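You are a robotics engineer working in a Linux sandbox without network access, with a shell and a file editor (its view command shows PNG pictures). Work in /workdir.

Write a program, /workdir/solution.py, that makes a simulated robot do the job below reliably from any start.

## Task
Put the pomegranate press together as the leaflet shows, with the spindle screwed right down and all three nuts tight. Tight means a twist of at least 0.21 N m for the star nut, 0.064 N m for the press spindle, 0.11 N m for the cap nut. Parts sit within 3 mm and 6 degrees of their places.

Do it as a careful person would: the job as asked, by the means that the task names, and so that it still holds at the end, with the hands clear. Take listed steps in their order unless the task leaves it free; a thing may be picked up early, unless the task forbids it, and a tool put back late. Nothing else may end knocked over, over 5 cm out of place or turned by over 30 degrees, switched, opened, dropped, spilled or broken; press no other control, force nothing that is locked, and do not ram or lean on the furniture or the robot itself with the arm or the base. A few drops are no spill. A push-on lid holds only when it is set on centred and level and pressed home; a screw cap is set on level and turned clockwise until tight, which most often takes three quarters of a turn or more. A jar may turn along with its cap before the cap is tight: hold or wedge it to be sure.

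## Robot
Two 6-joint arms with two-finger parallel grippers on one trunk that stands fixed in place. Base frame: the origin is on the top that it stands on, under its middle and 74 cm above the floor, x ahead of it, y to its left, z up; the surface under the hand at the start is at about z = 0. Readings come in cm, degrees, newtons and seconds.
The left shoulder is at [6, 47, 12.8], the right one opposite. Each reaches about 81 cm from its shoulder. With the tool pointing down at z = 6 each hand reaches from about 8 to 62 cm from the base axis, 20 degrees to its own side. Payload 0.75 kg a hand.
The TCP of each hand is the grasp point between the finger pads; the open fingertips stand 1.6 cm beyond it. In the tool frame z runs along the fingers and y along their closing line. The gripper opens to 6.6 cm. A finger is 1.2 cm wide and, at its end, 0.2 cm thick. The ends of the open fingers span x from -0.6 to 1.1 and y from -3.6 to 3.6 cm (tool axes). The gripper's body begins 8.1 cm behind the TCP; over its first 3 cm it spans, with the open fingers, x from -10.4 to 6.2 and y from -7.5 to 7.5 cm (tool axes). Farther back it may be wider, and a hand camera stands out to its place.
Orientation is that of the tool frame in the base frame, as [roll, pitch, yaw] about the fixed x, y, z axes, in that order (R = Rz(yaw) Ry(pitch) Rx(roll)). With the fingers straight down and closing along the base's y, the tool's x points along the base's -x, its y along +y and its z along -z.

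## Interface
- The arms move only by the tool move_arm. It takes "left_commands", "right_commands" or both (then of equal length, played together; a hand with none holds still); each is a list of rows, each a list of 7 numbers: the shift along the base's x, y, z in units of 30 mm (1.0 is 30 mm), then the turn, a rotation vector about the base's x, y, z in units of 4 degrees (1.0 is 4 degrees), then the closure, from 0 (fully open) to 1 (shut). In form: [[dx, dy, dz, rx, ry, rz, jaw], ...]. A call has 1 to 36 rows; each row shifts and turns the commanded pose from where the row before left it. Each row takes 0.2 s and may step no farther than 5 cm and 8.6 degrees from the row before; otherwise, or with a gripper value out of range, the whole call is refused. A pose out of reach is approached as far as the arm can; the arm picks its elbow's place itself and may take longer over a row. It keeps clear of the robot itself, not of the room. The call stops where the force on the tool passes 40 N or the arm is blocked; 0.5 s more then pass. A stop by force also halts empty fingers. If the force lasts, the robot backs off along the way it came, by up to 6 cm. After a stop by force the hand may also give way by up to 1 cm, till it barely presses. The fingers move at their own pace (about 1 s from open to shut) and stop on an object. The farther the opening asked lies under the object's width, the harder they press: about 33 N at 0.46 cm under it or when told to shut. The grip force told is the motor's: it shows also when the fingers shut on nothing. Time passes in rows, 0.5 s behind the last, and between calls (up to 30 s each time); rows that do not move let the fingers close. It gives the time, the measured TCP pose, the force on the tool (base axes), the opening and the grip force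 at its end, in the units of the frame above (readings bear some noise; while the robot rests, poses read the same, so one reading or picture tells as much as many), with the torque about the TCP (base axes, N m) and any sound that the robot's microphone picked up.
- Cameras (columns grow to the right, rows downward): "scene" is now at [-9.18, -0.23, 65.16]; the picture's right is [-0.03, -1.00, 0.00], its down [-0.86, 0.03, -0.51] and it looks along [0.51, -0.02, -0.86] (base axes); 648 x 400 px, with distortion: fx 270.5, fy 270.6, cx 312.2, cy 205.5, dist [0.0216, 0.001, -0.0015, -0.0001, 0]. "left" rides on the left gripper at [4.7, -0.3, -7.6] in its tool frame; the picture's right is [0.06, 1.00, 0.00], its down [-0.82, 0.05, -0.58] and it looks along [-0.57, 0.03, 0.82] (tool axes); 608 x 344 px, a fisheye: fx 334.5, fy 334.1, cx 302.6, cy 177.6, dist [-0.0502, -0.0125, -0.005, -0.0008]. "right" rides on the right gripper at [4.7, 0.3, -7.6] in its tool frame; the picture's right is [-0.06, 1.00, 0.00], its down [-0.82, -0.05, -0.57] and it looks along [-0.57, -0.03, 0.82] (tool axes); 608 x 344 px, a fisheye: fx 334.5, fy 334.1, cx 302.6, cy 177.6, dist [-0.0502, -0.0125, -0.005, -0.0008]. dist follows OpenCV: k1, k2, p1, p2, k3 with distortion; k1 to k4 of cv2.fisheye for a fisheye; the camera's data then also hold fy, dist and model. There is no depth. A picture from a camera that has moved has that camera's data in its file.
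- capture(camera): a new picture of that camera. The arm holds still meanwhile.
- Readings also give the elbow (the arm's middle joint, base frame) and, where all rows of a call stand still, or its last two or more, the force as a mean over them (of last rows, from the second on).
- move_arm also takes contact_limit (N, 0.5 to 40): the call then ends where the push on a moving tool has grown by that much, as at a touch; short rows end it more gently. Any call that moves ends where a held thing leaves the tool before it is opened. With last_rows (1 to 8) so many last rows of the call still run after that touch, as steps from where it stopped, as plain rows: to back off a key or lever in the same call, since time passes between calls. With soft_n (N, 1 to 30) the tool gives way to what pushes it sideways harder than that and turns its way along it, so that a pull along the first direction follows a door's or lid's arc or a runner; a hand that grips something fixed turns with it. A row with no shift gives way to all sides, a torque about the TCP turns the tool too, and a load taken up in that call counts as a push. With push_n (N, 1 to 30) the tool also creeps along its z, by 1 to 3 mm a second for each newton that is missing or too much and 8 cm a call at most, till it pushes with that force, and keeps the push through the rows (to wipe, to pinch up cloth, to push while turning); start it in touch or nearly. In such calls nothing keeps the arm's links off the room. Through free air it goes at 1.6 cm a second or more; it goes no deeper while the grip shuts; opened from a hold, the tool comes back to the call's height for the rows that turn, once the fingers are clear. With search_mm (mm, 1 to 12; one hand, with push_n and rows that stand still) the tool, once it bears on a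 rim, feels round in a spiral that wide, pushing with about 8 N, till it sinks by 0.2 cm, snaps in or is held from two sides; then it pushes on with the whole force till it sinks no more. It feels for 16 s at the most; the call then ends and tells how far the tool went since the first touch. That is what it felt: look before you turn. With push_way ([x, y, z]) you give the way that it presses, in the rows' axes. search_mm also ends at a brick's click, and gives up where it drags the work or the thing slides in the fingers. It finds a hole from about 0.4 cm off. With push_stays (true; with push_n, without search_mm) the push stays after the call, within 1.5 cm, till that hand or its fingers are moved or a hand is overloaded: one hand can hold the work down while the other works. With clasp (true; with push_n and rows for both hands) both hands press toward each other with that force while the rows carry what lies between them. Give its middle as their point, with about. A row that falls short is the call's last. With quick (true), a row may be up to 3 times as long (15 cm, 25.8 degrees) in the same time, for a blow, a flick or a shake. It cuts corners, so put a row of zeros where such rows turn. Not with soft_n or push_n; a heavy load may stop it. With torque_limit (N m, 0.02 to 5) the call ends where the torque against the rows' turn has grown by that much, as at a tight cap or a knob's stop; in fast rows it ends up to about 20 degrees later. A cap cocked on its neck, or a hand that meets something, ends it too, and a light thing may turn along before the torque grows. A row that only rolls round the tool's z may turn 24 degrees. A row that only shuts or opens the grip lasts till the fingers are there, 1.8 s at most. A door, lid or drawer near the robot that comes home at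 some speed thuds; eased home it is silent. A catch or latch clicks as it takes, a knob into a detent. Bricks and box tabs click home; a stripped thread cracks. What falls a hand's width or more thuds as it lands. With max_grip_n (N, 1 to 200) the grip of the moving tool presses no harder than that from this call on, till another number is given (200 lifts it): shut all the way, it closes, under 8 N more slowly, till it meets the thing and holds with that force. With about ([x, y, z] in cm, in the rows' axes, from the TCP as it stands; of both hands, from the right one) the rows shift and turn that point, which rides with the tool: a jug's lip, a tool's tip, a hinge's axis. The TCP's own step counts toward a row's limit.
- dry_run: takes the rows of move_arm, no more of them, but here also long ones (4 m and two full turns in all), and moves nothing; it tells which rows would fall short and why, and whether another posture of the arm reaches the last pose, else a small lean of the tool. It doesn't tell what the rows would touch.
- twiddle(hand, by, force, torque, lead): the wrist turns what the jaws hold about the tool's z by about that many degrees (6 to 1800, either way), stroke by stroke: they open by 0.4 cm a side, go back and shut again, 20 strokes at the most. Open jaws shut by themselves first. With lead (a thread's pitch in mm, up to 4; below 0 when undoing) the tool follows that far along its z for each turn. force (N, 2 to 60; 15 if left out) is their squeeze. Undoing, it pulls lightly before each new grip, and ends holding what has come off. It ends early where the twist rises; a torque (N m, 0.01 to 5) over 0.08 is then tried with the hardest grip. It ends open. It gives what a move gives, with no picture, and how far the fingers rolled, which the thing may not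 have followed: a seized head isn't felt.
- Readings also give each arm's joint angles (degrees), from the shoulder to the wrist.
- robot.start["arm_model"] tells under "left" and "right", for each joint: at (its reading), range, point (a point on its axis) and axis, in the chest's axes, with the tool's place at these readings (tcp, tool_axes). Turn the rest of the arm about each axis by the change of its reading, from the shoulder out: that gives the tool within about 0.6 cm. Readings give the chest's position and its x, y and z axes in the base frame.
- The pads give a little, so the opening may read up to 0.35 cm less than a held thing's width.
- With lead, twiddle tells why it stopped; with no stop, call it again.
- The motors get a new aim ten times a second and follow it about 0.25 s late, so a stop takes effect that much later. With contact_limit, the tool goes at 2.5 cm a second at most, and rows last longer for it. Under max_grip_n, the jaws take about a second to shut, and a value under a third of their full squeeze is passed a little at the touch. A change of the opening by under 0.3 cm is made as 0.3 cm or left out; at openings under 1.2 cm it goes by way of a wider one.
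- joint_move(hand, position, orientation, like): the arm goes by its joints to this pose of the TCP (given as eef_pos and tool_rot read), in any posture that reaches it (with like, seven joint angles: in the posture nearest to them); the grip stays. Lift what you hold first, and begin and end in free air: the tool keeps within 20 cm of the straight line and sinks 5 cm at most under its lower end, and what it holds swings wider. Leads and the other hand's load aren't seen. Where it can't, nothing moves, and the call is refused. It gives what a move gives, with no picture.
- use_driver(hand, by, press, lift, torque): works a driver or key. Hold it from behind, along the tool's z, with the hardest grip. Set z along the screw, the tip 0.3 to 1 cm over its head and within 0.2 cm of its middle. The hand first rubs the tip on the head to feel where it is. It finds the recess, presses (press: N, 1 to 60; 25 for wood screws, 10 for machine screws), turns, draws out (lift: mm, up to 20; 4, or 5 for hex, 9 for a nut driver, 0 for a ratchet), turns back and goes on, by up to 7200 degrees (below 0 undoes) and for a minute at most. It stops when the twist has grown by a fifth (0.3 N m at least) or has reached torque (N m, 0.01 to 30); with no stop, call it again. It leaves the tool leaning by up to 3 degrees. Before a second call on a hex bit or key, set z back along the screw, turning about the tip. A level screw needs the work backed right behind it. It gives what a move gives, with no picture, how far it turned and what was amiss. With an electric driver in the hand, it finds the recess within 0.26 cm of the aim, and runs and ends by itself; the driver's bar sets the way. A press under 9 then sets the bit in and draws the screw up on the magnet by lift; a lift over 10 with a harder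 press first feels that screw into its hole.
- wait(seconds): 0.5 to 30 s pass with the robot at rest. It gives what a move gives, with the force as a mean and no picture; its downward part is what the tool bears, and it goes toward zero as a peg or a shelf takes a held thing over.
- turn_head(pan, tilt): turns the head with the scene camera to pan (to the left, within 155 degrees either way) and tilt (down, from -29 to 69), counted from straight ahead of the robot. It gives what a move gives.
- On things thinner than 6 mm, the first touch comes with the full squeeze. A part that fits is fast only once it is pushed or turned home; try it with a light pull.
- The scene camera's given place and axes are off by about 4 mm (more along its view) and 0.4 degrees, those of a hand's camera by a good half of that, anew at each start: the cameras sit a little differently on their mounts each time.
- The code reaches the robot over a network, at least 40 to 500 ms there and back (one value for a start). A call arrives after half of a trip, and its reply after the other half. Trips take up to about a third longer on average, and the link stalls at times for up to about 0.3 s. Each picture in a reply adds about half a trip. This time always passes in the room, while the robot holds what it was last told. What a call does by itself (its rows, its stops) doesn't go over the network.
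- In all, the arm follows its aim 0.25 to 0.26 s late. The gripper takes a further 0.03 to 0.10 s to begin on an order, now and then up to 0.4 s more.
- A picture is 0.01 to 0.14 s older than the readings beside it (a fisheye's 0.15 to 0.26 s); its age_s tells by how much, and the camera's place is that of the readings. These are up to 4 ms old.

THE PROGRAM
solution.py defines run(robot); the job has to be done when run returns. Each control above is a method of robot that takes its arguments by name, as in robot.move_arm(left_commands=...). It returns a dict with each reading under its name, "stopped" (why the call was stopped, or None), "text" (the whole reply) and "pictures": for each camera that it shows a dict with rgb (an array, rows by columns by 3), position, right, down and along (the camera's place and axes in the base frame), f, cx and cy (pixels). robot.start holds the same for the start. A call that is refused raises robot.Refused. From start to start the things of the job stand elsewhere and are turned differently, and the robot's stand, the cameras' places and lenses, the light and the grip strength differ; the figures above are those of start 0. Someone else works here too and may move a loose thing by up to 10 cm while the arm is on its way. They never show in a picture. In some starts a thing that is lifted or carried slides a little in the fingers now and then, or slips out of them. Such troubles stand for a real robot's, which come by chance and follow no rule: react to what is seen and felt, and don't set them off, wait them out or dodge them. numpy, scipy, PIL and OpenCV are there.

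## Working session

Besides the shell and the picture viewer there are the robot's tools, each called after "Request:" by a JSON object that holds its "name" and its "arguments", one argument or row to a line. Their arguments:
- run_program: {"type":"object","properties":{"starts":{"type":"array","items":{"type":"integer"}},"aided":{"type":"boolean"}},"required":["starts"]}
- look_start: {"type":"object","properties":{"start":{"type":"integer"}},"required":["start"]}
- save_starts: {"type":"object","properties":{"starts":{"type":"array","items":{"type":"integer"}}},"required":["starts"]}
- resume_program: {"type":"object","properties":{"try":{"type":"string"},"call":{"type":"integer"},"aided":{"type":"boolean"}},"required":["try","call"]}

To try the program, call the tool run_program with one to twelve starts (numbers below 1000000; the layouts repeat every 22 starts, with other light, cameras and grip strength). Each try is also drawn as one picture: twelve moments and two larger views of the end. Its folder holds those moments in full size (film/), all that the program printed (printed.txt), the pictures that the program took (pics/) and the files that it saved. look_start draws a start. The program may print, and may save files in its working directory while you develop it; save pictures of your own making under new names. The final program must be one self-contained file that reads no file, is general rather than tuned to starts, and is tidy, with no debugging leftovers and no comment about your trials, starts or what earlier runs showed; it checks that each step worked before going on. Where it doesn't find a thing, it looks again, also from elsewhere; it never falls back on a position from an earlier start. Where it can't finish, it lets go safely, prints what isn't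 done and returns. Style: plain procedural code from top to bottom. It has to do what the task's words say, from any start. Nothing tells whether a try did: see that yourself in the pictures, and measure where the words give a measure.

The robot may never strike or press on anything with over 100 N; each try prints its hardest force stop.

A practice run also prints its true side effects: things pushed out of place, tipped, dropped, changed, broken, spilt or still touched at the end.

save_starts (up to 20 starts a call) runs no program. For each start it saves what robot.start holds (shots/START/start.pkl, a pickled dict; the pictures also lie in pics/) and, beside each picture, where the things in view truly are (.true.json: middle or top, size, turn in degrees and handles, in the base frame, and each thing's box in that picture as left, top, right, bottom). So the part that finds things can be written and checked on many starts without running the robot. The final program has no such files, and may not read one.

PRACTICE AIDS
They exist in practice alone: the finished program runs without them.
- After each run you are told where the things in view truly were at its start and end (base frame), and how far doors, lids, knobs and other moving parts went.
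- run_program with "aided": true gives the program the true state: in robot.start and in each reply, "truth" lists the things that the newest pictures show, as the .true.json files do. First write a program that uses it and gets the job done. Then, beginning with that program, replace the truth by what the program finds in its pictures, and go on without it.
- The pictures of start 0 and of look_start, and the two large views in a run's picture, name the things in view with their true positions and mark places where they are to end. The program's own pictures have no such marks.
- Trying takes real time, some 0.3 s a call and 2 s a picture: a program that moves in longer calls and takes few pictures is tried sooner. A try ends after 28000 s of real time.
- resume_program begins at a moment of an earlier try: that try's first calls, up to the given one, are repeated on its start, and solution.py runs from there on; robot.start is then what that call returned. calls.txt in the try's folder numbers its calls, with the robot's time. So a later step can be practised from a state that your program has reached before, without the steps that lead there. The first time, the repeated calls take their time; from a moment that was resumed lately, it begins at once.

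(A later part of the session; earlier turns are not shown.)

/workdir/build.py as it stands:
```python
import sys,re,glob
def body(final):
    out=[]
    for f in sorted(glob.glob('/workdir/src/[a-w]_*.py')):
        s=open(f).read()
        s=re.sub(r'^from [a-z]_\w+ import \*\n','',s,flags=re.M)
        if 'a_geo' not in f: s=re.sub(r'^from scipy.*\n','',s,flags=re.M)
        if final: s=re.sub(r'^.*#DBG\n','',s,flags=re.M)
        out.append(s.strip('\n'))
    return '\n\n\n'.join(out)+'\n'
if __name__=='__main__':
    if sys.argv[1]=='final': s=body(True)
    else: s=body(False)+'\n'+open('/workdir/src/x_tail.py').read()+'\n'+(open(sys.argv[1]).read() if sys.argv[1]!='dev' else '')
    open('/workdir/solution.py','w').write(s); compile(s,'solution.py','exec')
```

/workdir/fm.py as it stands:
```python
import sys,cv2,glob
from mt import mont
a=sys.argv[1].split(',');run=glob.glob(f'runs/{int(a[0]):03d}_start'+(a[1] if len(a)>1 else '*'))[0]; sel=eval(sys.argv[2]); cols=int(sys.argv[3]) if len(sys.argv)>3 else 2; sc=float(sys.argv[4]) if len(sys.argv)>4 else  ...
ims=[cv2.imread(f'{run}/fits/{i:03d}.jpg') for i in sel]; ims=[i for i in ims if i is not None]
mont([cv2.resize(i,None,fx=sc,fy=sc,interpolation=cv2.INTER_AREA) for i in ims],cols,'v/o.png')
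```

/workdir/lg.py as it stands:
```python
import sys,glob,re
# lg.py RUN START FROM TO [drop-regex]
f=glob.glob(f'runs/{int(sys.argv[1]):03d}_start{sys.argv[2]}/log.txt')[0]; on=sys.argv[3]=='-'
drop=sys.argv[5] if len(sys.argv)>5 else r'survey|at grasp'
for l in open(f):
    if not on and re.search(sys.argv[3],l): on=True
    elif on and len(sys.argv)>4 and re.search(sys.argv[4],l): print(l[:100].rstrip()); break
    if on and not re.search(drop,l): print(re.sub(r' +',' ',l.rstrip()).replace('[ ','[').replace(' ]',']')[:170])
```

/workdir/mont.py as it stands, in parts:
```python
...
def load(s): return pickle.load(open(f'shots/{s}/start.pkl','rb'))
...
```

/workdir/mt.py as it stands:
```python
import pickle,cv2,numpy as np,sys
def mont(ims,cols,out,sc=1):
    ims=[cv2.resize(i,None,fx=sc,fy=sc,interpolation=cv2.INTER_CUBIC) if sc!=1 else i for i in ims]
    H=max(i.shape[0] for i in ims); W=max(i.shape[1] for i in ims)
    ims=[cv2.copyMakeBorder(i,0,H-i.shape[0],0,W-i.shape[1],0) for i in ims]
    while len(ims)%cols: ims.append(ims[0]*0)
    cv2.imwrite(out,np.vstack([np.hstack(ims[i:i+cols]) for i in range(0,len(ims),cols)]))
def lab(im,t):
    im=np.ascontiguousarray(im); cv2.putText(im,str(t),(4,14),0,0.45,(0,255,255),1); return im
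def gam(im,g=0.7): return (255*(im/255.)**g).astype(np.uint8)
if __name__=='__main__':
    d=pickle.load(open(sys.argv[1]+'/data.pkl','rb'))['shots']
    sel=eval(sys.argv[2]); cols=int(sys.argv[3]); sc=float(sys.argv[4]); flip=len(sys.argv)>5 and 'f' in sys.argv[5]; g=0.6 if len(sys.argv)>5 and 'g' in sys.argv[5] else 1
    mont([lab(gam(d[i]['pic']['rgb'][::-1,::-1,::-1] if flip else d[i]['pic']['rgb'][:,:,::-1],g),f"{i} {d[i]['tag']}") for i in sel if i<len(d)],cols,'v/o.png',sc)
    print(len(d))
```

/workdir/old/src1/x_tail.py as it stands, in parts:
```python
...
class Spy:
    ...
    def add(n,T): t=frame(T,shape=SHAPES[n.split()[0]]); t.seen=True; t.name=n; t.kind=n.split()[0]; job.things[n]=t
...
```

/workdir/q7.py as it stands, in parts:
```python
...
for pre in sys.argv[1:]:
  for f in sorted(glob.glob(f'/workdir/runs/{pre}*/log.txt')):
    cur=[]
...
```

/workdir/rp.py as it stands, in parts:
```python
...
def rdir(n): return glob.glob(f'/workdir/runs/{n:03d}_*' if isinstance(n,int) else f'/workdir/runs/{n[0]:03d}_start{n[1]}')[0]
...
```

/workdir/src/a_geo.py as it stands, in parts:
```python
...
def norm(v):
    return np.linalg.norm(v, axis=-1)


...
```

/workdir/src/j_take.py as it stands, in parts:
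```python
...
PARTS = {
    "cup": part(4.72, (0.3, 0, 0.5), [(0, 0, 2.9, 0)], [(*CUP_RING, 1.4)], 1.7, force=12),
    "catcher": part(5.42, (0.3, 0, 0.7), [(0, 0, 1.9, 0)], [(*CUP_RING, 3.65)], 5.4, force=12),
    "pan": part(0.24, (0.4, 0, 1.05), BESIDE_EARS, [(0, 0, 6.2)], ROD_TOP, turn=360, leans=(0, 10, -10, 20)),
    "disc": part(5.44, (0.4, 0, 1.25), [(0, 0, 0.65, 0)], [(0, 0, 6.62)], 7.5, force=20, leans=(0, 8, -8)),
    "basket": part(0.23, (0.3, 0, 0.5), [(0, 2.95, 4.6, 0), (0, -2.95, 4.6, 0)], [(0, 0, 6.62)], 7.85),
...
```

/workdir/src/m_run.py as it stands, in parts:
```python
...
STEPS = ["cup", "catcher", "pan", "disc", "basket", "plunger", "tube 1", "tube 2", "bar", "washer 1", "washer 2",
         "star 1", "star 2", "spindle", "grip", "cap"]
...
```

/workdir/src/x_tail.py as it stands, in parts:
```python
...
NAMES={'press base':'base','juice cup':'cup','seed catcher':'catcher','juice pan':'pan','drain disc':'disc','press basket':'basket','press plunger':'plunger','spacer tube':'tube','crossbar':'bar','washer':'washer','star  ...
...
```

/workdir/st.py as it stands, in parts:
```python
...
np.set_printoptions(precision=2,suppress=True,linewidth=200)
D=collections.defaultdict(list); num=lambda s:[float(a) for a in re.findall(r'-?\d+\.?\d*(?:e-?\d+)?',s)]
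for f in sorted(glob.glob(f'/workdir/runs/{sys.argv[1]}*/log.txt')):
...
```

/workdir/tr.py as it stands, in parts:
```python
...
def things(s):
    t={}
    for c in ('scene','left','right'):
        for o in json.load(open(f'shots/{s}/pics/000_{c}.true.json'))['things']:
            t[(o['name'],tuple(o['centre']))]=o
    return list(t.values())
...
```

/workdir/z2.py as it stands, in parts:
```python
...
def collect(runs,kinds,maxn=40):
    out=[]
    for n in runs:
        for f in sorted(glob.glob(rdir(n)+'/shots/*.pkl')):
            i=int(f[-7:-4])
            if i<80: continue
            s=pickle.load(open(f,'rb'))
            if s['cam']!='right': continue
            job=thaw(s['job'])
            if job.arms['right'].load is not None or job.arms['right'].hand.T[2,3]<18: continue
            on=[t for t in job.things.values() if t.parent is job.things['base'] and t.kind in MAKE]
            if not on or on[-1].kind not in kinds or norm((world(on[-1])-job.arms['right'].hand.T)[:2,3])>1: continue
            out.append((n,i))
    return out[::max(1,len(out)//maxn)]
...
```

```bash
cd /workdir; cat > tk.py <<'E'
import sys,pickle,glob
import numpy as np
# python tk.py RUN START name[,name] : true track of things through a run
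d=glob.glob(f'/workdir/runs/{sys.argv[1]}_start{sys.argv[2]}')[0]; last={}; seen={}
lo,hi=(int(a) for a in sys.argv[4:6]) if len(sys.argv)>5 else (0,999)
for f in sorted(glob.glob(d+'/shots/*.pkl')):
    i=int(f[-7:-4])
    if not lo<=i<=hi: continue
    s=pickle.load(open(f,'rb'))
    for n in sys.argv[3].split(','):
        c=[(o['centre'],o['yaw'],o['tilt']) for o in s['truth'] or [] if n in o['name']]
        if c:
            if n not in last or len(c)!=len(last[n]) or any(np.abs(np.subtract(a[0],b[0])).max()>.25 or abs(a[2]-b[2])>3 for a,b in zip(c,last[n])): print(i,'call',s['call'],n,c,'(before:',seen.get(n),')'); last[n]=c
            seen[n]=i
E
python tk.py 027 114 catcher,cup 12 60; python lg.py 027 114 '== cup' '== pan' | cut -c1-200;  python tk.py 027 124 catcher,cup 12 90; python lg.py 027 124 '== cup' '== pan' | cut -c1-200 | head -70
```

```text
12 call 40 catcher [([24.6, -48.4, 1.0], -151.0, 0)] (before: None )
12 call 40 cup [([46.7, -14.3, 2.0], 2.0, 0)] (before: None )
17 call 58 cup [([27.5, -15.1, 6.0], -106.0, 1)] (before: 16 )
18 call 60 cup [([27.5, -15.1, 4.3], -106.0, 0)] (before: 17 )
19 call 64 cup [([27.8, -14.9, 3.8], -106.0, 1)] (before: 18 )
20 call 71 cup [([27.6, -15.0, 3.4], -107.0, 0)] (before: 19 )
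24 call 85 catcher [([27.5, -15.0, 7.9], -128.0, 1)] (before: 23 )
25 call 87 catcher [([27.6, -14.9, 6.8], -128.0, 0)] (before: 24 )
26 call 92 catcher [([27.5, -15.0, 4.7], -129.0, 0)] (before: 25 )
46 call 174 catcher [([29.9, -11.5, 4.3], 11.0, 101)] (before: 45 )
47 call 176 catcher [([29.9, -10.5, 2.4], -125.0, 0)] (before: 46 )
== cup call 71 shot 20 t=167.3
 grasp 2.38
 look 0.55 0.97 [0.16 0.53 -0.03] 0
 look 0.38 0.96 [0.03 -0. -0.01] 0
 look 0.34 0.87 [0.01 0.01 0.] 0
 gap 5.32 11.8
 line up 0.37 0.43 [0.33 -0.01 0.7 0. 0.15 0.02]
 est-true (mid) [0.13 -0.05 0.01] tilt 0.1 0.0 yaw
 down 1.05 0.13 1.14 [0.05 -0.] [1.1, 1.1, 1.1]
 down -0.3 0 -0.08 [0.03 -0.01] [1.5, 1.8, 7.9]
 est-true (mid) [0.1 0. -0.03] tilt 0.4 0.0 yaw
 centred [0.05 0.02 0.03 0.32 0.05 -0.07] [-0.02 0.01]
 seated 0.51@0.07 0.41@0.08 0.31@0.22 [-0.04 -0.14] | true [-0.02 -8.5 3.7] tilt 0 yaw -37 base [36. -15.3 -92.]
== catcher call 99 shot 27 t=222.7
 grasp -9
 calibrated left [1.94 0.94 1.15 1.36 0.69] [0.06 -0.29 -0.05 -3.28 3.32 2.72 0.17 0.51 -0.19 0.05 -0.42 0.03]
 handover left 1.69 (0.24, array([11.5, 9.]))
 look 0.54 0.79 [0.03 0.03 -0.12] 0
 look 0.45 0.92 [-0.05 0.06 0.05] 0
 look 0.43 0.87 [0.05 -0.05 0.01] 0
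 gap 0.25 25.0
 look 0.45 0.59 [1.44 0.33 0.11] 1
 look 0.46 0.84 [0.06 -0.08 0.11] 0
 look 0.39 0.56 [0.02 0.02 -0.03] 0
 gap 0.31 25.1
 line up 0.27 0.43 [0.35 0.05 1.13 -0.44 -0.44 2.71]
 est-true (mid) [0.03 0.06 0.14] tilt 0.3 1.0 yaw -0.0
 down 12.1 0.13 12.25 [0.01 0.09] [0.4, -0.6, -2.2]
 level 0.29 0.25 [-0.07 0.1 -0.06 5.28 3.55 0.55]
 line up 0.31 0.43 [0.41 0.06 1.18 -1.04 -6.85 2.87]
 est-true (mid) [0.03 0. -0.01] tilt 0.2 1.0 yaw 0.0
 down 12.1 0.13 12.12 [0.1 -0.04] [0.6, 0.6, -0.1]
 level 0.27 0.26 [0. 0. 0. -0. -0. 0.]
 down 11.4 0 11.01 [0.07 -0.04] [5.6, 6.8, 0.5]
 down 10.5 0.16 10.49 [0.07 -0.03] [0.0, -0.4, -0.1]
 down 8.9 0 8.72 [-0.02 -0.1] [3.6, 6.8, -0.4]
 down 7.3 0 7.39 [0.03 0.02] [3.4, 3.9, -0.2]
 down 5.7 0 5.83 [0.01 -0.05] [0.1, 0.4, 1.1]
 down 4.1 0 4.24 [0.03 -0.07] [0.7, 1.5, 1.1]
 down 2.5 0 2.54 [0.04 -0.03] [0.0, 0.2, 0.3]
 down 0.9 0 0.97 [-0.01 -0.06] [0.7, -0.9, 0.7]
 down -0.3 0 0.03 [-0.05 -0.13] [-0.9, 0.9, 12.5]
 seated 0.37@0.11 0.24@0.31 0.15@0.51 [-0.06 -0.02] | true [-0.06 -0.02 6.2] tilt 0 yaw -0 base [36. -15.3 -92.]
== pan call 200 shot 51 t=448.0
12 call 38 catcher [([16.8, -32.3, 1.0], 19.0, 0)] (before: None )
12 call 38 cup [([59.5, -45.9, 2.0], 108.0, 0)] (before: None )
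17 call 58 cup [([24.2, -16.1, 5.9], -151.0, 0)] (before: 16 )
18 call 60 cup [([24.0, -16.0, 4.2], -151.0, 0)] (before: 17 )
19 call 67 cup [([24.2, -16.1, 3.5], -151.0, 1)] (before: 18 )
24 call 91 catcher [([23.9, -16.0, 8.0], -64.0, 4)] (before: 23 )
25 call 93 catcher [([24.3, -16.0, 7.1], -64.0, 3)] (before: 24 )
26 call 102 catcher [([24.3, -16.3, 4.9], -65.0, 3)] (before: 25 )
46 call 186 catcher [([24.2, -16.0, 4.7], -60.0, 0)] (before: 45 )
54 call 224 catcher [([28.0, -5.5, 1.0], 120.0, 0)] (before: 53 )
54 call 224 cup [([24.6, -16.3, 3.6], -114.0, 6)] (before: 53 )
== cup call 77 shot 20 t=213.9
 grasp 2.37
 look 0.6 0.97 [0.54 -0.06 -0.04] 0
 look 0.39 0.91 [0.01 -0.03 0.03] 0
 look 0.35 0.86 [-0.03 0. 0.02] 0
 gap 5.07 10.9
 line up 0.25 0.5 [0.24 -0.07 0.53 0.15 -0.11 -0.32]
 est-true (mid) [0.06 0.03 -0.1] tilt 0.1 3.0 yaw
 down 1.05 0.13 1.15 [0.06 -0.03] [-0.8, -0.3, 1.7]
 down -0.3 0 0.05 [0.1 -0.16] [-0.1, 0.9, 9.0]
 est-true (mid) [0.03 0.07 -0.11] tilt 0.6 3.0 yaw
 centred [0.02 -0.02 -0.18 0.03 -0.1 0.03] [0.04 0.]
 seated 0.40@0.10 0.32@0.11 0.23@0.28 [-0.18 -0.03] | true [-0.06 -8.42 3.7] tilt 0 yaw 30 base [32.7 -16.9 -95.]
== catcher call 109 shot 27 t=286.2
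 grasp -0.81
 calibrated left [2.15 0.33 1.15 1.08 0.7] [-0.01 -0.07 -0.17 -0.01 0.25 3.83 0.3 0.11 0.18 -0.21 -0.4 -0.03]
 handover left 1.33 (0.24, array([11.5, 13.5]))
 look 0.42 0.93 [0.01 0.05 0.01] 0
 look 0.44 0.79 [0.03 0.01 0.01] 0
 look 0.39 0.76 [0.02 0. 0.02] 0
 gap 0.31 22.9
 look 0.37 0.79 [-1.05 0.52 0.09] 2
 look 0.39 0.93 [0.19 -0.15 0.08] 0
 look 0.37 0.81 [-0. 0.01 0.03] 0
 gap 0.34 23.1
 line up 0.33 0.47 [0.31 -0.07 1.17 0.63 0.07 -0.87]
 est-true (mid) [0.06 0.04 -0.09] tilt 1.3 2.0 yaw 2.0
 down 12.1 0.13 12.45 [-0.02 0.18] [-4.6, -5.1, -0.6]
 down 12.1 0.22 12.15 [-0.07 0.24] [-0.8, -2.4, -0.8]
 level 0.47 0.34 [-0.05 -0.04 0.05 -6.85 4.1 -0.74]
 line up 0.48 0.47 [0.32 -0.09 1.18 2.52 -8.11 -2.38]
 est-true (mid) [0.08 -0. -0.] tilt 0.6 1.0 yaw 0.9
 down 12.1 0.13 12.77 [-0.04 -0.11] [-3.8, -4.5, 4.4]
 down 12.1 0.22 12.61 [-0.22 -0.] [0.3, -1.9, 5.6]
 down 12.1 0.33 12.15 [-0.19 0.24] [-3.5, -6.3, -2.4]
 level 0.38 0.44 [0.02 -0.27 0.14 -6.88 2.46 1.37]
 line up 0.52 0.46 [0.24 -0.08 1.12 0.4 -17.17 -2.7]
 est-true (mid) [0.11 0. 0.01] tilt 0.6 1.0 yaw 0.0
 down 12.1 0.13 12.93 [-0.08 -0.24] [0.0, -1.8, 9.6]
 down 12.1 0.22 12.86 [-0.01 -0.23] [0.6, -0.3, 10.7]
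 down 12.1 0.33 12.86 [-0.13 -0.15] [0.1, -1.6, 7.5]
 down 12.1 0.45 12.86 [-0.21 -0.12] [2.2, 0.7, 11.0]
 line up 0.41 0.43 [0.14 -0.08 1.21 0.64 -24.35 -2.68]
 est-true (mid) [0.1 0.08 -0.18] tilt 0.6 3.0 yaw -1.0
 down 12.1 0.13 12.75 [0.08 -0.05] [-0.7, -2.6, 5.3]
 down 12.1 0.22 11.91 [-0.05 0.2] [-1.2, -3.3, -1.5]
 level 0.39 0.42 [-0. -0. -0. 0. -0. 0.]
 down 11.4 0 11.38 [-0.08 0.18] [7.2, 6.0, 2.1]
 down 10.5 0.16 11.34 [-0.06 0.18] [-3.3, -7.3, 9.5]
 down 10.5 0.22 10.32 [-0.06 0.2] [-0.5, -2.9, -1.1]
 down 8.9 0 8.79 [-0.05 0.24] [8.1, 7.5, -0.3]
 down 7.3 0 7.23 [-0.05 0.2] [2.5, -1.2, 1.5]
 down 5.7 0 6.01 [-0.13 0.24] [2.5, -2.0, 6.0]
 down 4.1 0 5.7 [-0.14 0.14] [-0.4, -7.0, 27.8]
 down 4.1 0.22 4.29 [-0.14 0.28] [-0.2, -6.9, 3.0]
 down 2.5 0 3.12 [-0.15 0.32] [1.0, -6.4, 13.1]
 down 2.5 0.22 2.35 [-0.2 0.24] [1.5, -2.4, -0.7]
 down 0.9 0 2.16 [-0.15 0.14] [6.1, 0.5, 12.9]
 down 0.9 0.22 2.15 [-0.17 0.24] [-3.2, -6.9, 17.9]
 down 0.9 0.33 2.12 [-0.14 0.22] [-4.9, -8.1, 17.2]
 down 0.9 0.45 2.11 [-0.16 0.11] [-3.6, -7.4, 15.8]
Trouble: the pan does not go into its place.
 grasp 1.68
 look 0.48 0.69 [0.07 -0.26 0.06] 1
 look 0.45 0.9 [-0.02 0.03 0.07] 0
 look 0.42 0.78 [0.02 0.03 -0.01] 0
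 gap 0.34 23.0
 line up 0.33 0.36 [0.33 -0.06 1.21 1. -0.06 -1.08]
 est-true (mid) [0.02 -0.07 0.03] tilt 0.4 1.0 yaw 2.2
 down 12.1 0.13 12.77 [-0.01 -0.01] [-0.2, -1.2, 3.6]
```

```bash
cd /workdir; cat > z11.py <<'E'
exec(open('rp.py').read())
for run,ids in (((27,114),range(41,50)),((27,124),range(44,56))):
  for i in ids:
    s=pickle.load(open(rdir(run)+f'/shots/{i:03d}.pkl','rb'))
    print(i,s['call'],s['state']['right_eef_pos'],s['state']['right_tool_rot'],[(o['name'].split()[1],o['centre'],o['yaw'],o['tilt']) for o in s['truth'] or [] if o['name'] in('press base','juice pan','seed catcher','juice cup')])
E
python z11.py;  python fm.py 027,114 '[42,43,44,45,46,47]' 3 0.55
```

```text
41 150 [15.43, 5.29, 4.2] [-179.1, 19.5, 32.4] [('base', [32.6, -15.2, 9.5], -92.0, 0), ('cup', [27.6, -15.0, 3.4], -107.0, 0), ('catcher', [27.5, -15.0, 4.7], -129.0, 0), ('pan', [14.9, 9.2, 0.8], 91.0, 0)]
42 155 [15.58, 5.32, 2.17] [-178.7, 19.5, 32.7] [('base', [32.6, -15.2, 9.5], -92.0, 0), ('cup', [27.6, -15.0, 3.4], -107.0, 0), ('catcher', [27.5, -15.0, 4.7], -129.0, 0), ('pan', [14.9, 9.2, 0.8], 91.0, 0)]
43 163 [33.87, -11.17, 23.38] [-179.4, 20.5, -151.0] [('base', [32.6, -15.2, 9.5], -92.0, 0), ('cup', [27.6, -15.0, 3.4], -107.0, 0), ('catcher', [27.5, -15.0, 4.7], -129.0, 0), ('pan', [34.3, -15.2, 21.7], -94.0, 3)]
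44 165 [30.54, -23.5, 23.84] [180.0, 20.8, -151.4] [('base', [32.6, -15.2, 9.5], -92.0, 0), ('cup', [27.6, -15.0, 3.4], -107.0, 0), ('catcher', [27.5, -15.0, 4.7], -129.0, 0), ('pan', [30.9, -27.5, 22.1], -95.0, 3)]
45 168 [33.59, -11.25, 21.66] [-177.5, 19.3, -147.6] [('base', [32.6, -15.2, 9.5], -92.0, 0), ('cup', [27.6, -15.0, 3.4], -107.0, 0), ('catcher', [27.5, -15.0, 4.7], -129.0, 0), ('pan', [34.2, -15.3, 20.1], -92.0, 1)]
46 174 [33.77, -11.26, 20.56] [-177.0, 18.1, -147.9] [('base', [32.6, -15.2, 9.5], -92.0, 0), ('cup', [27.6, -15.0, 3.4], -106.0, 0), ('catcher', [29.9, -11.5, 4.3], 11.0, 101), ('pan', [34.3, -15.4, 18.9], -92.0, 4)]
47 176 [33.68, -11.32, 22.72] [-177.1, 17.5, -148.2] [('base', [32.6, -15.2, 9.5], -92.0, 0), ('cup', [27.6, -15.0, 3.4], -106.0, 0), ('catcher', [29.9, -10.5, 2.4], -125.0, 0), ('pan', [34.2, -15.4, 21.1], -93.0, 3)]
48 178 [33.48, -23.53, 22.74] [-177.3, 17.5, -148.4] [('base', [32.6, -15.2, 9.5], -92.0, 0), ('cup', [27.6, -15.0, 3.4], -106.0, 0), ('catcher', [29.9, -10.5, 2.4], -125.0, 0), ('pan', [33.9, -27.6, 21.1], -93.0, 3)]
49 181 [33.93, -11.08, 21.8] [-177.4, 13.4, -147.6] [('base', [32.6, -15.2, 9.5], -92.0, 0), ('cup', [27.6, -15.0, 3.4], -106.0, 0), ('catcher', [29.9, -10.5, 2.4], -125.0, 0), ('pan', [34.4, -15.2, 20.3], -92.0, 1)]
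44 172 [32.16, -24.98, 23.66] [-179.2, 17.2, -35.9] [('base', [29.3, -16.6, 9.5], -95.0, 0), ('cup', [24.3, -16.1, 3.4], -152.0, 0), ('catcher', [24.3, -16.1, 4.7], -65.0, 0), ('pan', [28.1, -28.5, 22.0], -95.0, 4)]
45 175 [35.32, -12.68, 21.46] [178.1, 17.6, -38.3] [('base', [29.3, -16.6, 9.5], -95.0, 0), ('cup', [24.3, -16.1, 3.4], -152.0, 0), ('catcher', [24.3, -16.1, 4.7], -65.0, 0), ('pan', [31.2, -16.3, 20.1], -96.0, 2)]
46 186 [35.38, -13.06, 20.32] [175.5, 18.1, -40.0] [('base', [29.3, -16.6, 9.5], -95.0, 0), ('cup', [24.3, -16.1, 3.4], -152.0, 0), ('catcher', [24.2, -16.0, 4.7], -60.0, 0), ('pan', [31.3, -16.7, 19.4], -96.0, 9)]
47 188 [35.4, -12.85, 22.88] [176.0, 18.1, -39.9] [('base', [29.3, -16.6, 9.5], -95.0, 0), ('cup', [24.3, -16.1, 3.4], -152.0, 0), ('catcher', [24.2, -16.0, 4.7], -60.0, 0), ('pan', [31.3, -16.5, 21.8], -96.0, 10)]
48 190 [32.25, -24.68, 23.32] [176.5, 17.8, -39.2] [('base', [29.3, -16.6, 9.5], -95.0, 0), ('cup', [24.3, -16.1, 3.4], -152.0, 0), ('catcher', [24.2, -16.0, 4.7], -60.0, 0), ('pan', [28.1, -28.2, 22.1], -96.0, 9)]
49 193 [35.19, -12.61, 21.36] [176.1, 9.5, -39.7] [('base', [29.3, -16.6, 9.5], -95.0, 0), ('cup', [24.3, -16.1, 3.4], -152.0, 0), ('catcher', [24.2, -16.0, 4.7], -60.0, 0), ('pan', [31.2, -16.4, 20.1], -96.0, 1)]
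50 204 [35.41, -12.81, 20.16] [173.1, 10.9, -40.3] [('base', [29.3, -16.6, 9.5], -95.0, 0), ('cup', [24.3, -16.2, 3.4], -152.0, 0), ('catcher', [24.2, -16.0, 4.7], -60.0, 0), ('pan', [31.3, -16.7, 19.6], -95.0, 12)]
51 206 [35.44, -12.57, 22.77] [173.6, 11.0, -40.2] [('base', [29.4, -16.6, 9.5], -95.0, 0), ('cup', [24.3, -16.2, 3.4], -151.0, 0), ('catcher', [24.3, -16.1, 4.7], -60.0, 0), ('pan', [31.4, -16.4, 22.1], -95.0, 13)]
52 208 [32.46, -24.41, 23.08] [173.9, 11.0, -39.8] [('base', [29.4, -16.6, 9.5], -95.0, 0), ('cup', [24.3, -16.2, 3.4], -151.0, 0), ('catcher', [24.3, -16.1, 4.7], -60.0, 0), ('pan', [28.3, -28.1, 22.4], -95.0, 12)]
53 211 [35.11, -12.53, 21.25] [178.7, 0.6, -39.2] [('base', [29.4, -16.6, 9.5], -95.0, 0), ('cup', [24.3, -16.2, 3.4], -151.0, 0), ('catcher', [24.3, -16.1, 4.7], -60.0, 0), ('pan', [31.2, -16.4, 19.9], -95.0, 1)]
54 224 [35.36, -12.19, 22.57] [175.5, -0.1, -40.7] [('base', [29.4, -16.6, 9.5], -95.0, 0), ('cup', [24.6, -16.3, 3.6], -114.0, 6), ('catcher', [28.0, -5.5, 1.0], 120.0, 0), ('pan', [31.2, -16.0, 21.7], -96.0, 10)]
55 226 [29.26, -24.0, 22.92] [175.8, -0.2, -40.4] [('base', [29.4, -16.6, 9.5], -95.0, 0), ('cup', [24.6, -16.3, 3.6], -114.0, 6), ('catcher', [28.0, -5.5, 1.0], 120.0, 0), ('pan', [25.0, -27.7, 21.9], -96.0, 10)]
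```

View /workdir/v/o.png

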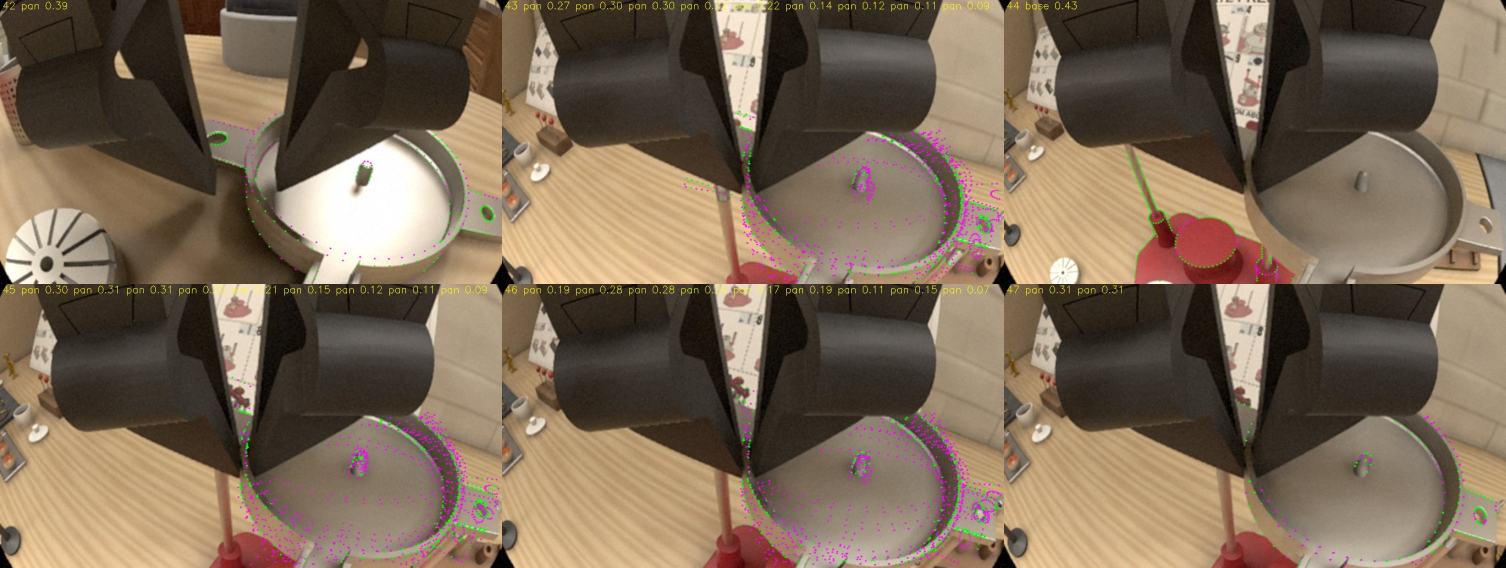

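```bash
cd /workdir; cat > mv.py <<'E'
exec(open('rp.py').read())
for d in sorted(glob.glob(f'runs/{sys.argv[1]}_start*')):
    last={}; out=[]; carried=set()
    for f in sorted(glob.glob(d+'/shots/*.pkl')):
        s=pickle.load(open(f,'rb')); i=int(f[-7:-4]); job=pickle.loads(s['job'])
        nxt=[n for n in STEPS if not job.things[n].done][:1]; nxt=nxt[0] if nxt else ''
        for o in s['truth'] or []:
            k=NAMES.get(o['name'],o['name'])
            if k in('tube','washer','star') or k not in NAMES.values():
                if k not in('star',): continue
            c=np.array(o['centre'])
            if k=='star':
                L=last.setdefault('stars',[])
                if len(L)<2 and all(norm(c-x)>1 for x in L): L.append(c)
                elif all(norm(c-x)>1 for x in L) and c[2]<1.2: out.append(f'[{i} {nxt}] star->{c[:2]}'); L.append(c)
                continue
            if k in last and norm(c-last[k][0])>1.0:
                own=k==nxt.split()[0] if nxt else False
                if own and (c[2]>last[k][0][2]+.3 or k in carried): carried.add(k)
                elif not(job.things[k].done and k!='catcher' and k!='cup'): out.append(f'[{last[k][1]}-{i} {nxt}] {k} {(c-last[k][0]).round(1)}')
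            last[k]=c,i
    print(d[5:],' '.join(out)[:400])
E
python mv.py '02[37]'
```

```text
023_start100 [55-56 plunger] plunger [ 5.1 -5.1  0. ] [64-65 tube 1] base [-2.4 -1.3  0. ] [64-65 tube 1] cup [-2.1  0.6  0. ] [64-65 tube 1] catcher [-2.1  0.6  0. ] [67-68 tube 1] base [-2.5  0.2  0. ] [67-68 tube 1] cup [-1.6  1.8  0. ] [67-68 tube 1] catcher [-1.5  1.7  0. ] [72-73 tube 1] spindle [22.5  5.7 -0.8]
023_start101 [70-71 tube 1] base [-0.8 -0.7  0. ] [86-87 bar] bar [-5.3 -1.   0. ] [116-117 star 1] cup [0.6 1.1 0. ] [116-117 star 1] catcher [0.7 1.2 0. ]
023_start103 [70-71 tube 1] base [-0.1 -1.9  0. ] [70-71 tube 1] cup [ 0.1 -1.4  0. ] [70-71 tube 1] catcher [ 0.2 -1.4  0. ] [72-73 tube 1] base [-0.3 -1.7  0. ] [72-73 tube 1] cup [-0.2 -1.6  0. ] [72-73 tube 1] catcher [-0.3 -1.6  0. ] [99-100 washer 1] spindle [ 2.2 -0.3  0. ]
023_start104 [41-48 disc] catcher [-8.   5.6 -3.7]
023_start106 [17-18 catcher] catcher [-5.2 -4.1  0. ] [68-69 tube 1] base [-0.5 -1.4  0. ] [70-71 tube 1] base [-0.3 -1.1  0. ]
023_start109 
023_start88 [17-18 catcher] catcher [ 5.2 -2.2  0. ]
023_start89 
023_start93 [11-12 cup] cup [ 8.5 -5.1  0. ]
023_start95 [4-5 cup] cup [4.6 4.6 0. ] [121 star 1] star->[ 23.8 -13.1]
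023_start97 
023_start98 
027_start110 [41-42 pan] base [ 0.2 -8.3  0.9] [41-42 pan] cup [ 1.  -5.8  1. ] [41-42 pan] catcher [ 1.2 -6.5  2.2] [42-43 pan] base [ 1.5  0.3 -0.9] [42-43 pan] cup [ 1.5  0.3 -1. ] [42-43 pan] catcher [ 1.6  0.6 -0.9] [43-44 pan] base [ 0.2 -1.7  0. ] [43-44 pan] cup [-0.1 -2.4  0. ] [43-44 pan] catcher [ 0.  -2.3  0. ] [56-57 pan] catcher [-0.4  0.6 -1.3] [56-57 pan] disc [-8.7  0.7  0. ]
027_start112 
027_start113 
027_start114 [45-46 pan] catcher [ 2.4  3.5 -0.4] [46-47 pan] catcher [ 0.   1.  -1.9]
027_start116 
027_start118 
027_start121 
027_start122 [17-18 cup] cup [-6.4  0.1  0. ] [75-76 tube 1] base [-3.2 -2.   0. ] [75-76 tube 1] cup [-2.5 -4.1  0. ] [75-76 tube 1] catcher [-2.6 -4.   0. ] [79-80 tube 1] spindle [19.1  4.5 -0.8]
027_start124 [53-54 pan] catcher [ 3.7 10.6 -3.7]
027_start126 
027_start129 [66-67 plunger] plunger [ 4.4 -3.2  0. ]
027_start130 
```

```bash
cd /workdir; python lg.py 027 118 '== bar' 'zzz' | head -24 | cut -c1-170; python tk.py 027 118 washer 95 112;  python lg.py 027 122 '== bar' 'zzz' | head -24 | cut -c1-170; python tk.py 027 122 washer 96 112
```

```text
== bar call 427 shot 95 t=1088.1
 grasp 1.98
 look 0.43 0.8 [0.06 -0.01 -0.04] 0
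 look 0.43 0.8 [0.04 0.03 -0.01] 0
 look 0.43 0.79 [0.02 0.04 0.03] 0
 gap 1.43 26.3
 line up 0.37 0.45 [0.43 0. 1.3 -0.01 -0. -0.]
 est-true (mid) [-0.03 0.06 -0.07] tilt 0.4 0.0 yaw
 down 0.8 0.13 0.61 [-0.04 -0.07] [-4.0, -6.9, -2.7]
 level 0.24 0.4 [0.12 0.39 -0.17 24.01 -6.38 0.02]
 line up 0.32 0.46 [0.19 -0.01 1.61 -0.09 -24.85 -0.03]
Trouble: a straight move is out of reach.
 line up 0.33 0.43 [0.2 -0.02 1.63 -0.09 -24.85 -0.04]
 est-true (mid) [-0.03 -0.02 -0.47] tilt 0.6 22.0 yaw
 down 0.8 0.13 1.14 [-0.12 -0.08] [-2.4, -6.2, -1.9]
 down 0.8 0.22 1.14 [-0.1 -0.17] [-2.0, -3.4, -0.1]
 level 0.29 0.33 [0. -0. 0. -0. 0. 0.]
 !! 470 move_arm None ['heard: thud']
 seated 0.13@0.08 0.14@0.70 0.12@1.25 [0.06 -0.01] | true [-8.46 10.35 0.] tilt 0 yaw 88 base [29.6 -10. -89.]
 seated 0.21@0.38 0.21@0.49 0.17@0.96 [-0.03 0.04] | true [-8.46 10.35 0.] tilt 0 yaw 88 base [29.6 -10. -89.]
 seated 0.14@0.38 0.19@0.95 0.17@0.98 [-0.03 -0.02] | true [-8.46 10.35 0.] tilt 0 yaw 88 base [29.6 -10. -89.]
 seated 0.14@0.24 0.17@0.48 0.17@1.09 [-0.04 0.02] | true [-8.46 10.35 0.] tilt 0 yaw 88 base [29.6 -10. -89.]
Trouble: the washer 1 is not on its seat.
 sweep ['washer 1'] {}
96 call 430 washer [([41.5, -40.3, 1.7], -90.0, 0), ([41.5, -44.9, 1.7], -90.0, 0)] (before: None )
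98 call 436 washer [([41.5, -40.3, 1.7], -90.0, 0)] (before: 97 )
99 call 441 washer [([29.3, -3.2, 20.6], -58.0, 0), ([41.5, -44.9, 1.7], -90.0, 0)] (before: 98 )
100 call 443 washer [([29.3, -3.3, 19.4], -58.0, 0), ([41.5, -44.9, 1.7], -90.0, 0)] (before: 99 )
101 call 448 washer [([29.4, -3.3, 18.3], -54.0, 3), ([41.5, -44.9, 1.7], -90.0, 0)] (before: 100 )
102 call 450 washer [([29.4, -3.4, 20.8], -54.0, 3), ([41.5, -44.9, 1.7], -90.0, 0)] (before: 101 )
103 call 456 washer [([27.5, -53.6, 27.1], -86.0, 6), ([41.5, -44.9, 1.7], -90.0, 0)] (before: 102 )
104 call 458 washer [([29.5, -3.0, 20.8], 142.0, 22), ([41.5, -44.9, 1.7], -90.0, 0)] (before: 103 )
105 call 460 washer [([29.5, -3.4, 19.8], 142.0, 22), ([41.5, -44.9, 1.7], -90.0, 0)] (before: 104 )
106 call 468 washer [([29.7, -3.3, 19.3], 142.0, 21), ([41.5, -44.9, 1.7], -90.0, 0)] (before: 105 )
107 call 472 washer [([39.8, -1.4, 0.1], -1.0, 0)] (before: 106 )
== bar call 462 shot 96 t=1066.8
 grasp 1.98
 look 0.38 0.8 [-0.58 -0.18 -0.05] 0
 look 0.39 0.8 [0.03 -0.02 -0.02] 0
 look 0.39 0.8 [0.01 0. 0.] 0
 gap 1.4 33.3
 line up 0.34 0.43 [0.56 -0.01 1.39 -0.01 0.02 0.03]
 est-true (mid) [0.07 -0.13 0.01] tilt 0.2 0.0 yaw
 down 0.8 0.13 1.45 [-0.11 -0.02] [1.7, 4.0, 12.2]
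 down 0.8 0.22 1.41 [-0.21 0.] [-0.7, -1.5, 6.1]
 down 0.8 0.33 1.39 [-0.22 -0.] [1.1, 1.3, 8.6]
 down 0.8 0.45 1.34 [-0.28 0.02] [-3.9, -8.2, 0.8]
 line up 0.32 0.42 [0.55 -0.02 1.34 -0.03 -0.03 0.06]
 est-true (mid) [0.07 -0.04 -0.05] tilt 0.3 6.0 yaw
 down 0.8 0.13 1.43 [-0.16 -0.01] [-2.1, -4.2, 4.8]
 down 0.8 0.22 1.42 [-0.17 -0.04] [6.0, 8.2, 15.0]
 down 0.8 0.33 1.38 [-0.12 0.04] [-5.2, -9.2, -1.7]
 down 0.8 0.45 0.97 [0.12 0.25] [-7.9, -12.7, -0.7]
 level 0.23 0.24 [-0.04 0.04 0.01 -0. -0.01 0.1]
 !! 508 move_arm None ['heard: thud']
 seated 0.11@0.21 0.14@0.93 0.09@1.15 [-0.02 -0.03] | true [-19.84 18.44 0.2] tilt 180 yaw 84 base [35.8 -8.8 -60.]
 seated 0.06@0.16 0.11@0.81 0.08@0.95 [-0.04 0.02] | true [-19.84 18.44 0.2] tilt 180 yaw 84 base [35.8 -8.8 -60.]
 seated 0.14@0.64 0.16@0.82 0.12@0.92 [-0.01 -0.01] | true [-19.84 18.44 0.2] tilt 180 yaw 84 base [35.8 -8.8 -60.]
 seated 0.10@0.58 0.12@0.81 0.09@0.93 [0.03 0.03] | true [-19.84 18.44 0.2] tilt 180 yaw 84 base [35.8 -8.8 -60.]
97 call 465 washer [([42.0, -41.0, 1.7], -88.0, 0), ([42.1, -45.6, 1.7], -88.0, 0)] (before: None )
100 call 478 washer [([32.6, -2.8, 20.2], 69.0, 1)] (before: 99 )
101 call 480 washer [([32.5, -2.4, 19.5], 69.0, 0)] (before: 100 )
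102 call 493 washer [([32.8, -2.6, 21.1], 69.0, 7)] (before: 101 )
103 call 495 washer [([32.7, -2.6, 19.5], 69.0, 6)] (before: 102 )
104 call 505 washer [([32.4, -2.8, 18.6], 69.0, 11)] (before: 103 )
105 call 509 washer [([41.9, 17.6, 0.1], 24.0, 180), ([42.1, -45.6, 1.7], -88.0, 0)] (before: 104 )
106 call 511 washer [([41.9, 17.6, 0.1], 24.0, 180)] (before: 105 )
111 call 522 washer [([41.9, 17.6, 0.1], 24.0, 180), ([42.1, -45.6, 1.7], -88.0, 0)] (before: 110 )
```

```bash
cd /workdir; python lg.py 027 121 '== star 2' 'zzz' | head -20 | cut -c1-170; python tk.py 027 121 spindle 128 145;  python lg.py 027 116 '== pan' '== plunger' | cut -c1-170 | grep -v look;  python lg.py 027 110 '== catcher' 'zzz' | head -24 | cut -c1-170 | grep -v look
```

```text
== star 2 call 665 shot 128 t=1415.7
 grasp 2.28
 spindle 0.57 [65.02 -24.66 1.3] -125
 look 0.2 0.67 [0.34 0.68 -0.04] -120
 look 0.21 0.63 [-0.05 0.03 0.] 20
 gap 2.49 32.8
 line up 0.31 0.33 [-0.22 0.01 0.08 -0.33 5.89 -0.38]
 est-true (mid) [0.19 -0.12 -0.11] tilt 0.5 5.0 yaw
 down 3.0 0.13 3.63 [-0.19 -0.19] [-1.3, -2.7, 8.7]
 down 3.0 0.22 3.61 [-0.29 -0.21] [-0.5, -1.0, 8.1]
 down 3.0 0.33 3.17 [-0.3 -0.25] [0.0, 0.6, 5.6]
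 down 1.2 0 2.8 [-0.14 -0.] [4.0, 0.1, 9.5]
 down 1.2 0.22 1.15 [-0.07 -0.12] [-1.4, -1.8, 1.9]
 level 0.1 0.33 [-1.93 -0.24 -0.7 -5.25 23.51 0.94]
 line up 0.15 0.32 [1.59 -0.11 1.22 1.05 4.75 -4.09]
 est-true (mid) [0.4 -0.21 -2.37] tilt 0.5 71.0 yaw
 down 3.0 0.13 2.64 [0.16 0.01] [-4.8, -2.2, -3.1]
 down 1.2 0 1.11 [0.08 0.16] [5.4, 2.7, 0.1]
 level 0.1 0.12 [0. -0. -0. -0. -0. 0.]
 seated 0.09@-0.09 0.13@1.13 0.14@1.75 [-0.03 -0.09] | true [7.57 27.07 1.3] tilt 90 yaw 144 base [36.1 -17.5 -86.]
128 call 665 spindle [([65.3, -25.8, 1.3], 54.0, 90)] (before: None )
132 call 682 spindle [([35.9, -17.8, 24.9], -115.0, 0)] (before: 131 )
133 call 684 spindle [([41.6, -30.0, 21.6], -115.0, 1)] (before: 132 )
134 call 687 spindle [([36.1, -17.3, 22.3], -116.0, 5)] (before: 133 )
135 call 700 spindle [([36.1, -17.2, 19.2], -109.0, 71)] (before: 134 )
136 call 702 spindle [([36.0, -17.3, 23.6], -109.0, 71)] (before: 135 )
137 call 704 spindle [([38.7, -29.4, 20.4], -109.0, 71)] (before: 136 )
138 call 707 spindle [([36.2, -17.1, 24.7], -117.0, 71)] (before: 137 )
139 call 712 spindle [([36.1, -17.2, 21.4], -119.0, 70)] (before: 138 )
140 call 716 spindle [([67.1, -25.3, 1.3], 58.0, 90)] (before: 139 )
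== pan call 221 shot 62 t=529.3
 grasp 2.39
 gap 5.36 19.4
 line up 0.34 0.52 [0.34 -0. 1.25 0.04 0.01 -0.01]
 est-true (mid) [0.12 -0.12 0.] tilt 0.5 1.0 yaw
 down 0.18 0.13 0.03 [0.01 0.02] [-3.6, -3.5, 3.9]
 down -0.3 0 0.05 [-0. -0.] [0.5, 0.2, 1.1]
 est-true (mid) [0. -0.02 0.05] tilt 0.3 0.0 yaw
 centred [-0.04 -0.04 -0.34 0.11 -0.05 0.03] [-0.06 -0.02]
 seated 0.35@-0.13 0.27@-0.05 0.18@0.55 [-0.07 0.07] | true [-0.1 0.1 6.6] tilt 0 yaw -156 base [35.5 -20. -90.]
== disc call 249 shot 69 t=584.2
 grasp 2.98
 gap 0.28 32.8
 line up 0.51 0.52 [0.35 0.02 0.51 -0.33 -0.17 1.]
 est-true (mid) [0.09 0.03 0.07] tilt 0.2 0.0 yaw
 down 0.53 0.13 0.3 [-0.01 0.01] [-0.6, 1.2, 0.8]
 down -0.3 0 0.02 [-0.04 0.03] [5.7, 3.5, 1.6]
 est-true (mid) [0.09 -0.02 -0.02] tilt 0.3 1.0 yaw
 centred [0.03 0. -0.15 0.19 -0.25 -0.11] [-0.02 0.03]
 seated 0.52@0.06 0.39@0.12 0.19@1.18 [-0.01 -0.03] | true [-0.1 0. 6.65] tilt 0 yaw -124 base [35.5 -20. -90.]
== basket call 278 shot 76 t=641.1
 grasp 1.98
 gap 1.44 18.9
 line up 0.35 0.54 [0.34 -0.01 0.43 0.22 1.91 0.05]
 est-true (mid) [-0.42 -0. -0.07] tilt 0.6 2.0 yaw
 down 3.63 0.13 4.01 [-0.01 -0.04] [-2.5, -1.1, 6.9]
 down 3.63 0.22 3.75 [0.13 -0.2] [-0.6, 1.0, 6.1]
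 down 2.03 0 3.66 [-0.07 -0.53] [4.8, 6.5, 13.1]
 down 2.03 0.22 2.03 [0.14 -0.01] [0.7, -0.5, 2.3]
 down 0.43 0 0.74 [-0.12 -0.28] [1.3, 3.5, 12.2]
 down -0.3 0 0.55 [-0.25 -0.39] [2.6, 3.2, 17.9]
 down -0.3 0.22 0.25 [-0.08 -0.04] [-1.4, -1.7, 7.0]
 est-true (mid) [-0.75 0.04 -0.65] tilt 1.2 3.0 yaw
 centred [-0.02 0.01 -0.38 -0.27 -0.02 0.13] [-0.11 -0.28]
 seated 0.10@0.27 0.11@0.87 0.10@1.44 [0.11 0.14] | true [1.5 -0.75 8.53] tilt 17 yaw 180 base [35.5 -20. -90.]
 seated 0.14@0.38 0.12@0.48 0.10@0.64 [0.02 0.06] | true [1.5 -0.75 8.53] tilt 17 yaw 180 base [35.5 -20. -90.]
 seated 0.17@0.30 0.13@0.41 0.12@0.52 [0.01 -0.1] | true [1.5 -0.75 8.53] tilt 17 yaw 180 base [35.5 -20. -90.]
== plunger call 321 shot 85 t=775.0
== catcher call 91 shot 25 t=208.3
 grasp -9
 calibrated left [0.43 1.12 0.57 1.34 0.93] [0. -0.31 -0.1 -1.18 2.18 3.38 0.45 0.06 0.17 0.02 -0.07 0.03]
 handover left 1.34 (0.24, array([11.5, 18.]))
 gap 0.24 29.2
 gap 0.33 28.7
 line up 0.11 0.06 [0.54 -0.03 1.18 0.47 0.05 -5.53]
Trouble: the pan or its place is not seen as it should be.
 grasp 1.7
 gap 0.31 28.7
 line up 0.27 0.35 [0.68 0.28 1.33 -2.67 -2.95 2.99]
 est-true (mid) [0.03 -0.14 0.03] tilt 0.8 1.0 yaw 1.0
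 down 12.1 0.13 12.56 [-0.1 0.19] [-0.9, -2.7, 5.4]
 down 12.1 0.22 12.41 [-0.07 0.04] [-2.6, -1.5, 3.1]
 level 0.33 0.41 [-0.09 -0.27 0.54 -9.98 -2.42 0.01]
```

```bash
cd /workdir; cat > z11.py <<'E'
exec(open('rp.py').read())
import re
num=lambda s:[float(a) for a in re.findall(r'-?\d+\.?\d*(?:e-?\d+)?',s)]
for d in sorted(glob.glob('runs/02[137]_start*')):
    k=0; out=[]; first=False; cur=None
    for l in open(d+'/log.txt'):
        if l.startswith('=='): k=(STEPS+['']).index(l.split()[1] if l.split()[2]=='call' else ' '.join(l.split()[1:3]))+1 if 'ready' not in l else 0
        if l.startswith('  gap'): first=True
        if l.startswith('  line up') and first:
            first=False; v=num(l); kind=STEPS[k].split()[0]; o=np.array(v[2:8]); o[:3]-=PARTS[kind].pinch
            if norm(o[:3])>.25 or norm(o[3:5])>2.5: cur=f'{kind} {v[0]} {o.round(1)}'
        if l.startswith('  est-true') and cur: out.append(cur+' err'+l[16:].strip().replace('tilt','t').replace(' yaw','')); cur=None
    for o in out: print(d[5:8],d[14:],re.sub(r'\s+',' ',o))
E
python z11.py
```

```text
Traceback (most recent call last):
  File "/workdir/z11.py", line 7, in <module>
    if l.startswith('=='): k=(STEPS+['']).index(l.split()[1] if l.split()[2]=='call' else ' '.join(l.split()[1:3]))+1 if 'ready' not in l else 0
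                             ~~~~~~~~~~~~~~~~~~^^^^^^^^^^^^^^^^^^^^^^^^^^^^^^^^^^^^^^^^^^^^^^^^^^^^^^^^^^^^^^^^^^^^
ValueError: 'stood' is not in list
```

```bash
cd /workdir; sed -i "s/if l.startswith('=='): k=/if l.startswith('==') and 'stood' not in l: k=/" z11.py; python z11.py
```

```text
021 68 spindle 0.21 [-0.3 -0.1 -0.2 -0.4 2.9 -0.4] err[ 0.06 0.01 -0.03] t 1.4 3.0
021 70 plunger 0.41 [ 0.1 -0. 0.4 0.1 0.4 -0.3] err[-0.05 -0.06 0.09] t 0.3 1.0
021 73 pan 0.34 [ 0.2 -0.3 0. 0.5 -0.2 -1.7] err[ 0.07 -0.21 0.05] t 0.7 1.0 -0.7
021 73 spindle 0.29 [ 0.1 -0. 0.5 -0.2 -2.4 -2.4] err[ 0.07 -0.22 -0.13] t 3.1 2.0
021 73 spindle 0.24 [-0.2 -0. -0.4 -1.3 1.5 -0.7] err[ 0.01 -0.06 0.01] t 0.3 1.0
021 75 star 0.51 [-0.3 0. 0. 0.1 0.4 1. ] err[-0.01 0.09 0.35] t 0.4 1.0
021 76 basket 0.2 [ 0.1 0.4 0.4 -1.3 -0.6 1.9] err[ 0.39 -0.3 1.05] t 2.3 3.0
021 76 bar 0.54 [ 0.1 -0. 0.4 0.1 -0.4 0.1] err[ 0.05 -0.08 -0.11] t 0.5 0.0 1.2
021 76 spindle 0.21 [-0.2 0. -0.2 0.1 0.2 1.5] err[ 0.22 -0.08 0.09] t 0.8 0.0
021 81 spindle 0.28 [-0.2 0. -0.4 0.8 -1.1 0.8] err[0.08 0.02 0.25] t 0.7 1.0
021 83 spindle 0.34 [-0.4 -0. -0.3 -0.9 -0. -0.6] err[ 0.02 -0.01 -0.04] t 0.5 0.0
023 100 spindle 0.15 [ 0. -0.3 -0. -1. -0.2 3.6] err[ 0.47 -0.44 -1.97] t 0.8 4.0
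023 101 spindle 0.25 [ -0.2 0.1 -0.1 0.4 -14.2 -1.4] err[-0.08 -0.24 -1.86] t 0.5 14.0
023 103 basket 0.4 [0.2 0.1 0.2 0.8 0.6 2.1] err[ 0.11 -0.05 0.02] t 0.3 1.0
023 104 pan 0.27 [ 0.1 -0.2 0.2 -0. -1.9 -1.8] err[ 0.5 0.03 -0.14] t 0.2 3.0 0.0
023 104 disc 0.15 [-0.6 -0.1 -0.2 -0.4 2.9 -0. ] err[ 0.56 0.47 -0.88] t 0.4 19.0
023 88 bar 0.57 [ 0. -0. 0.3 0.1 0.1 0. ] err[ 0.36 -0.02 -0.11] t 0.1 0.0 -3.0
023 89 spindle 0.26 [ 0. -0. -0.2 0. 2.6 0.9] err[ 0.23 1.48 -0.13] t 1.4 1.0
023 93 pan 0.28 [ 0.1 -0.2 0.1 0.4 -1. -1. ] err[-0.1 -0.04 -0.01] t 2.3 2.0 0.1
023 93 spindle 0.25 [ 0.3 -0. 0.2 -0.1 0.8 0.5] err[ 0.08 -0.18 -0.11] t 0.9 2.0
023 95 plunger 0.28 [ 0.2 -0. 0.3 0.2 4.8 -0.4] err[0.13 0.01 0.65] t 1.1 5.0
023 97 basket 0.34 [ 0.2 0.2 -0.1 1.4 -1.9 -1. ] err[0.07 0.19 0.1 ] t 1.6 2.0
027 110 pan 0.27 [ 0.3 0.3 0.3 -2.7 -3. 3. ] err[ 0.03 -0.14 0.03] t 0.8 1.0 1.0
027 121 spindle 0.31 [-0.5 0. -0.8 -0.3 5.9 -0.4] err[ 0.19 -0.12 -0.11] t 0.5 5.0
027 129 spindle 0.35 [ 0.2 -0. -0.2 -0.2 1.2 1.1] err[ 0.1 -0.26 -0.12] t 0.2 2.0
```

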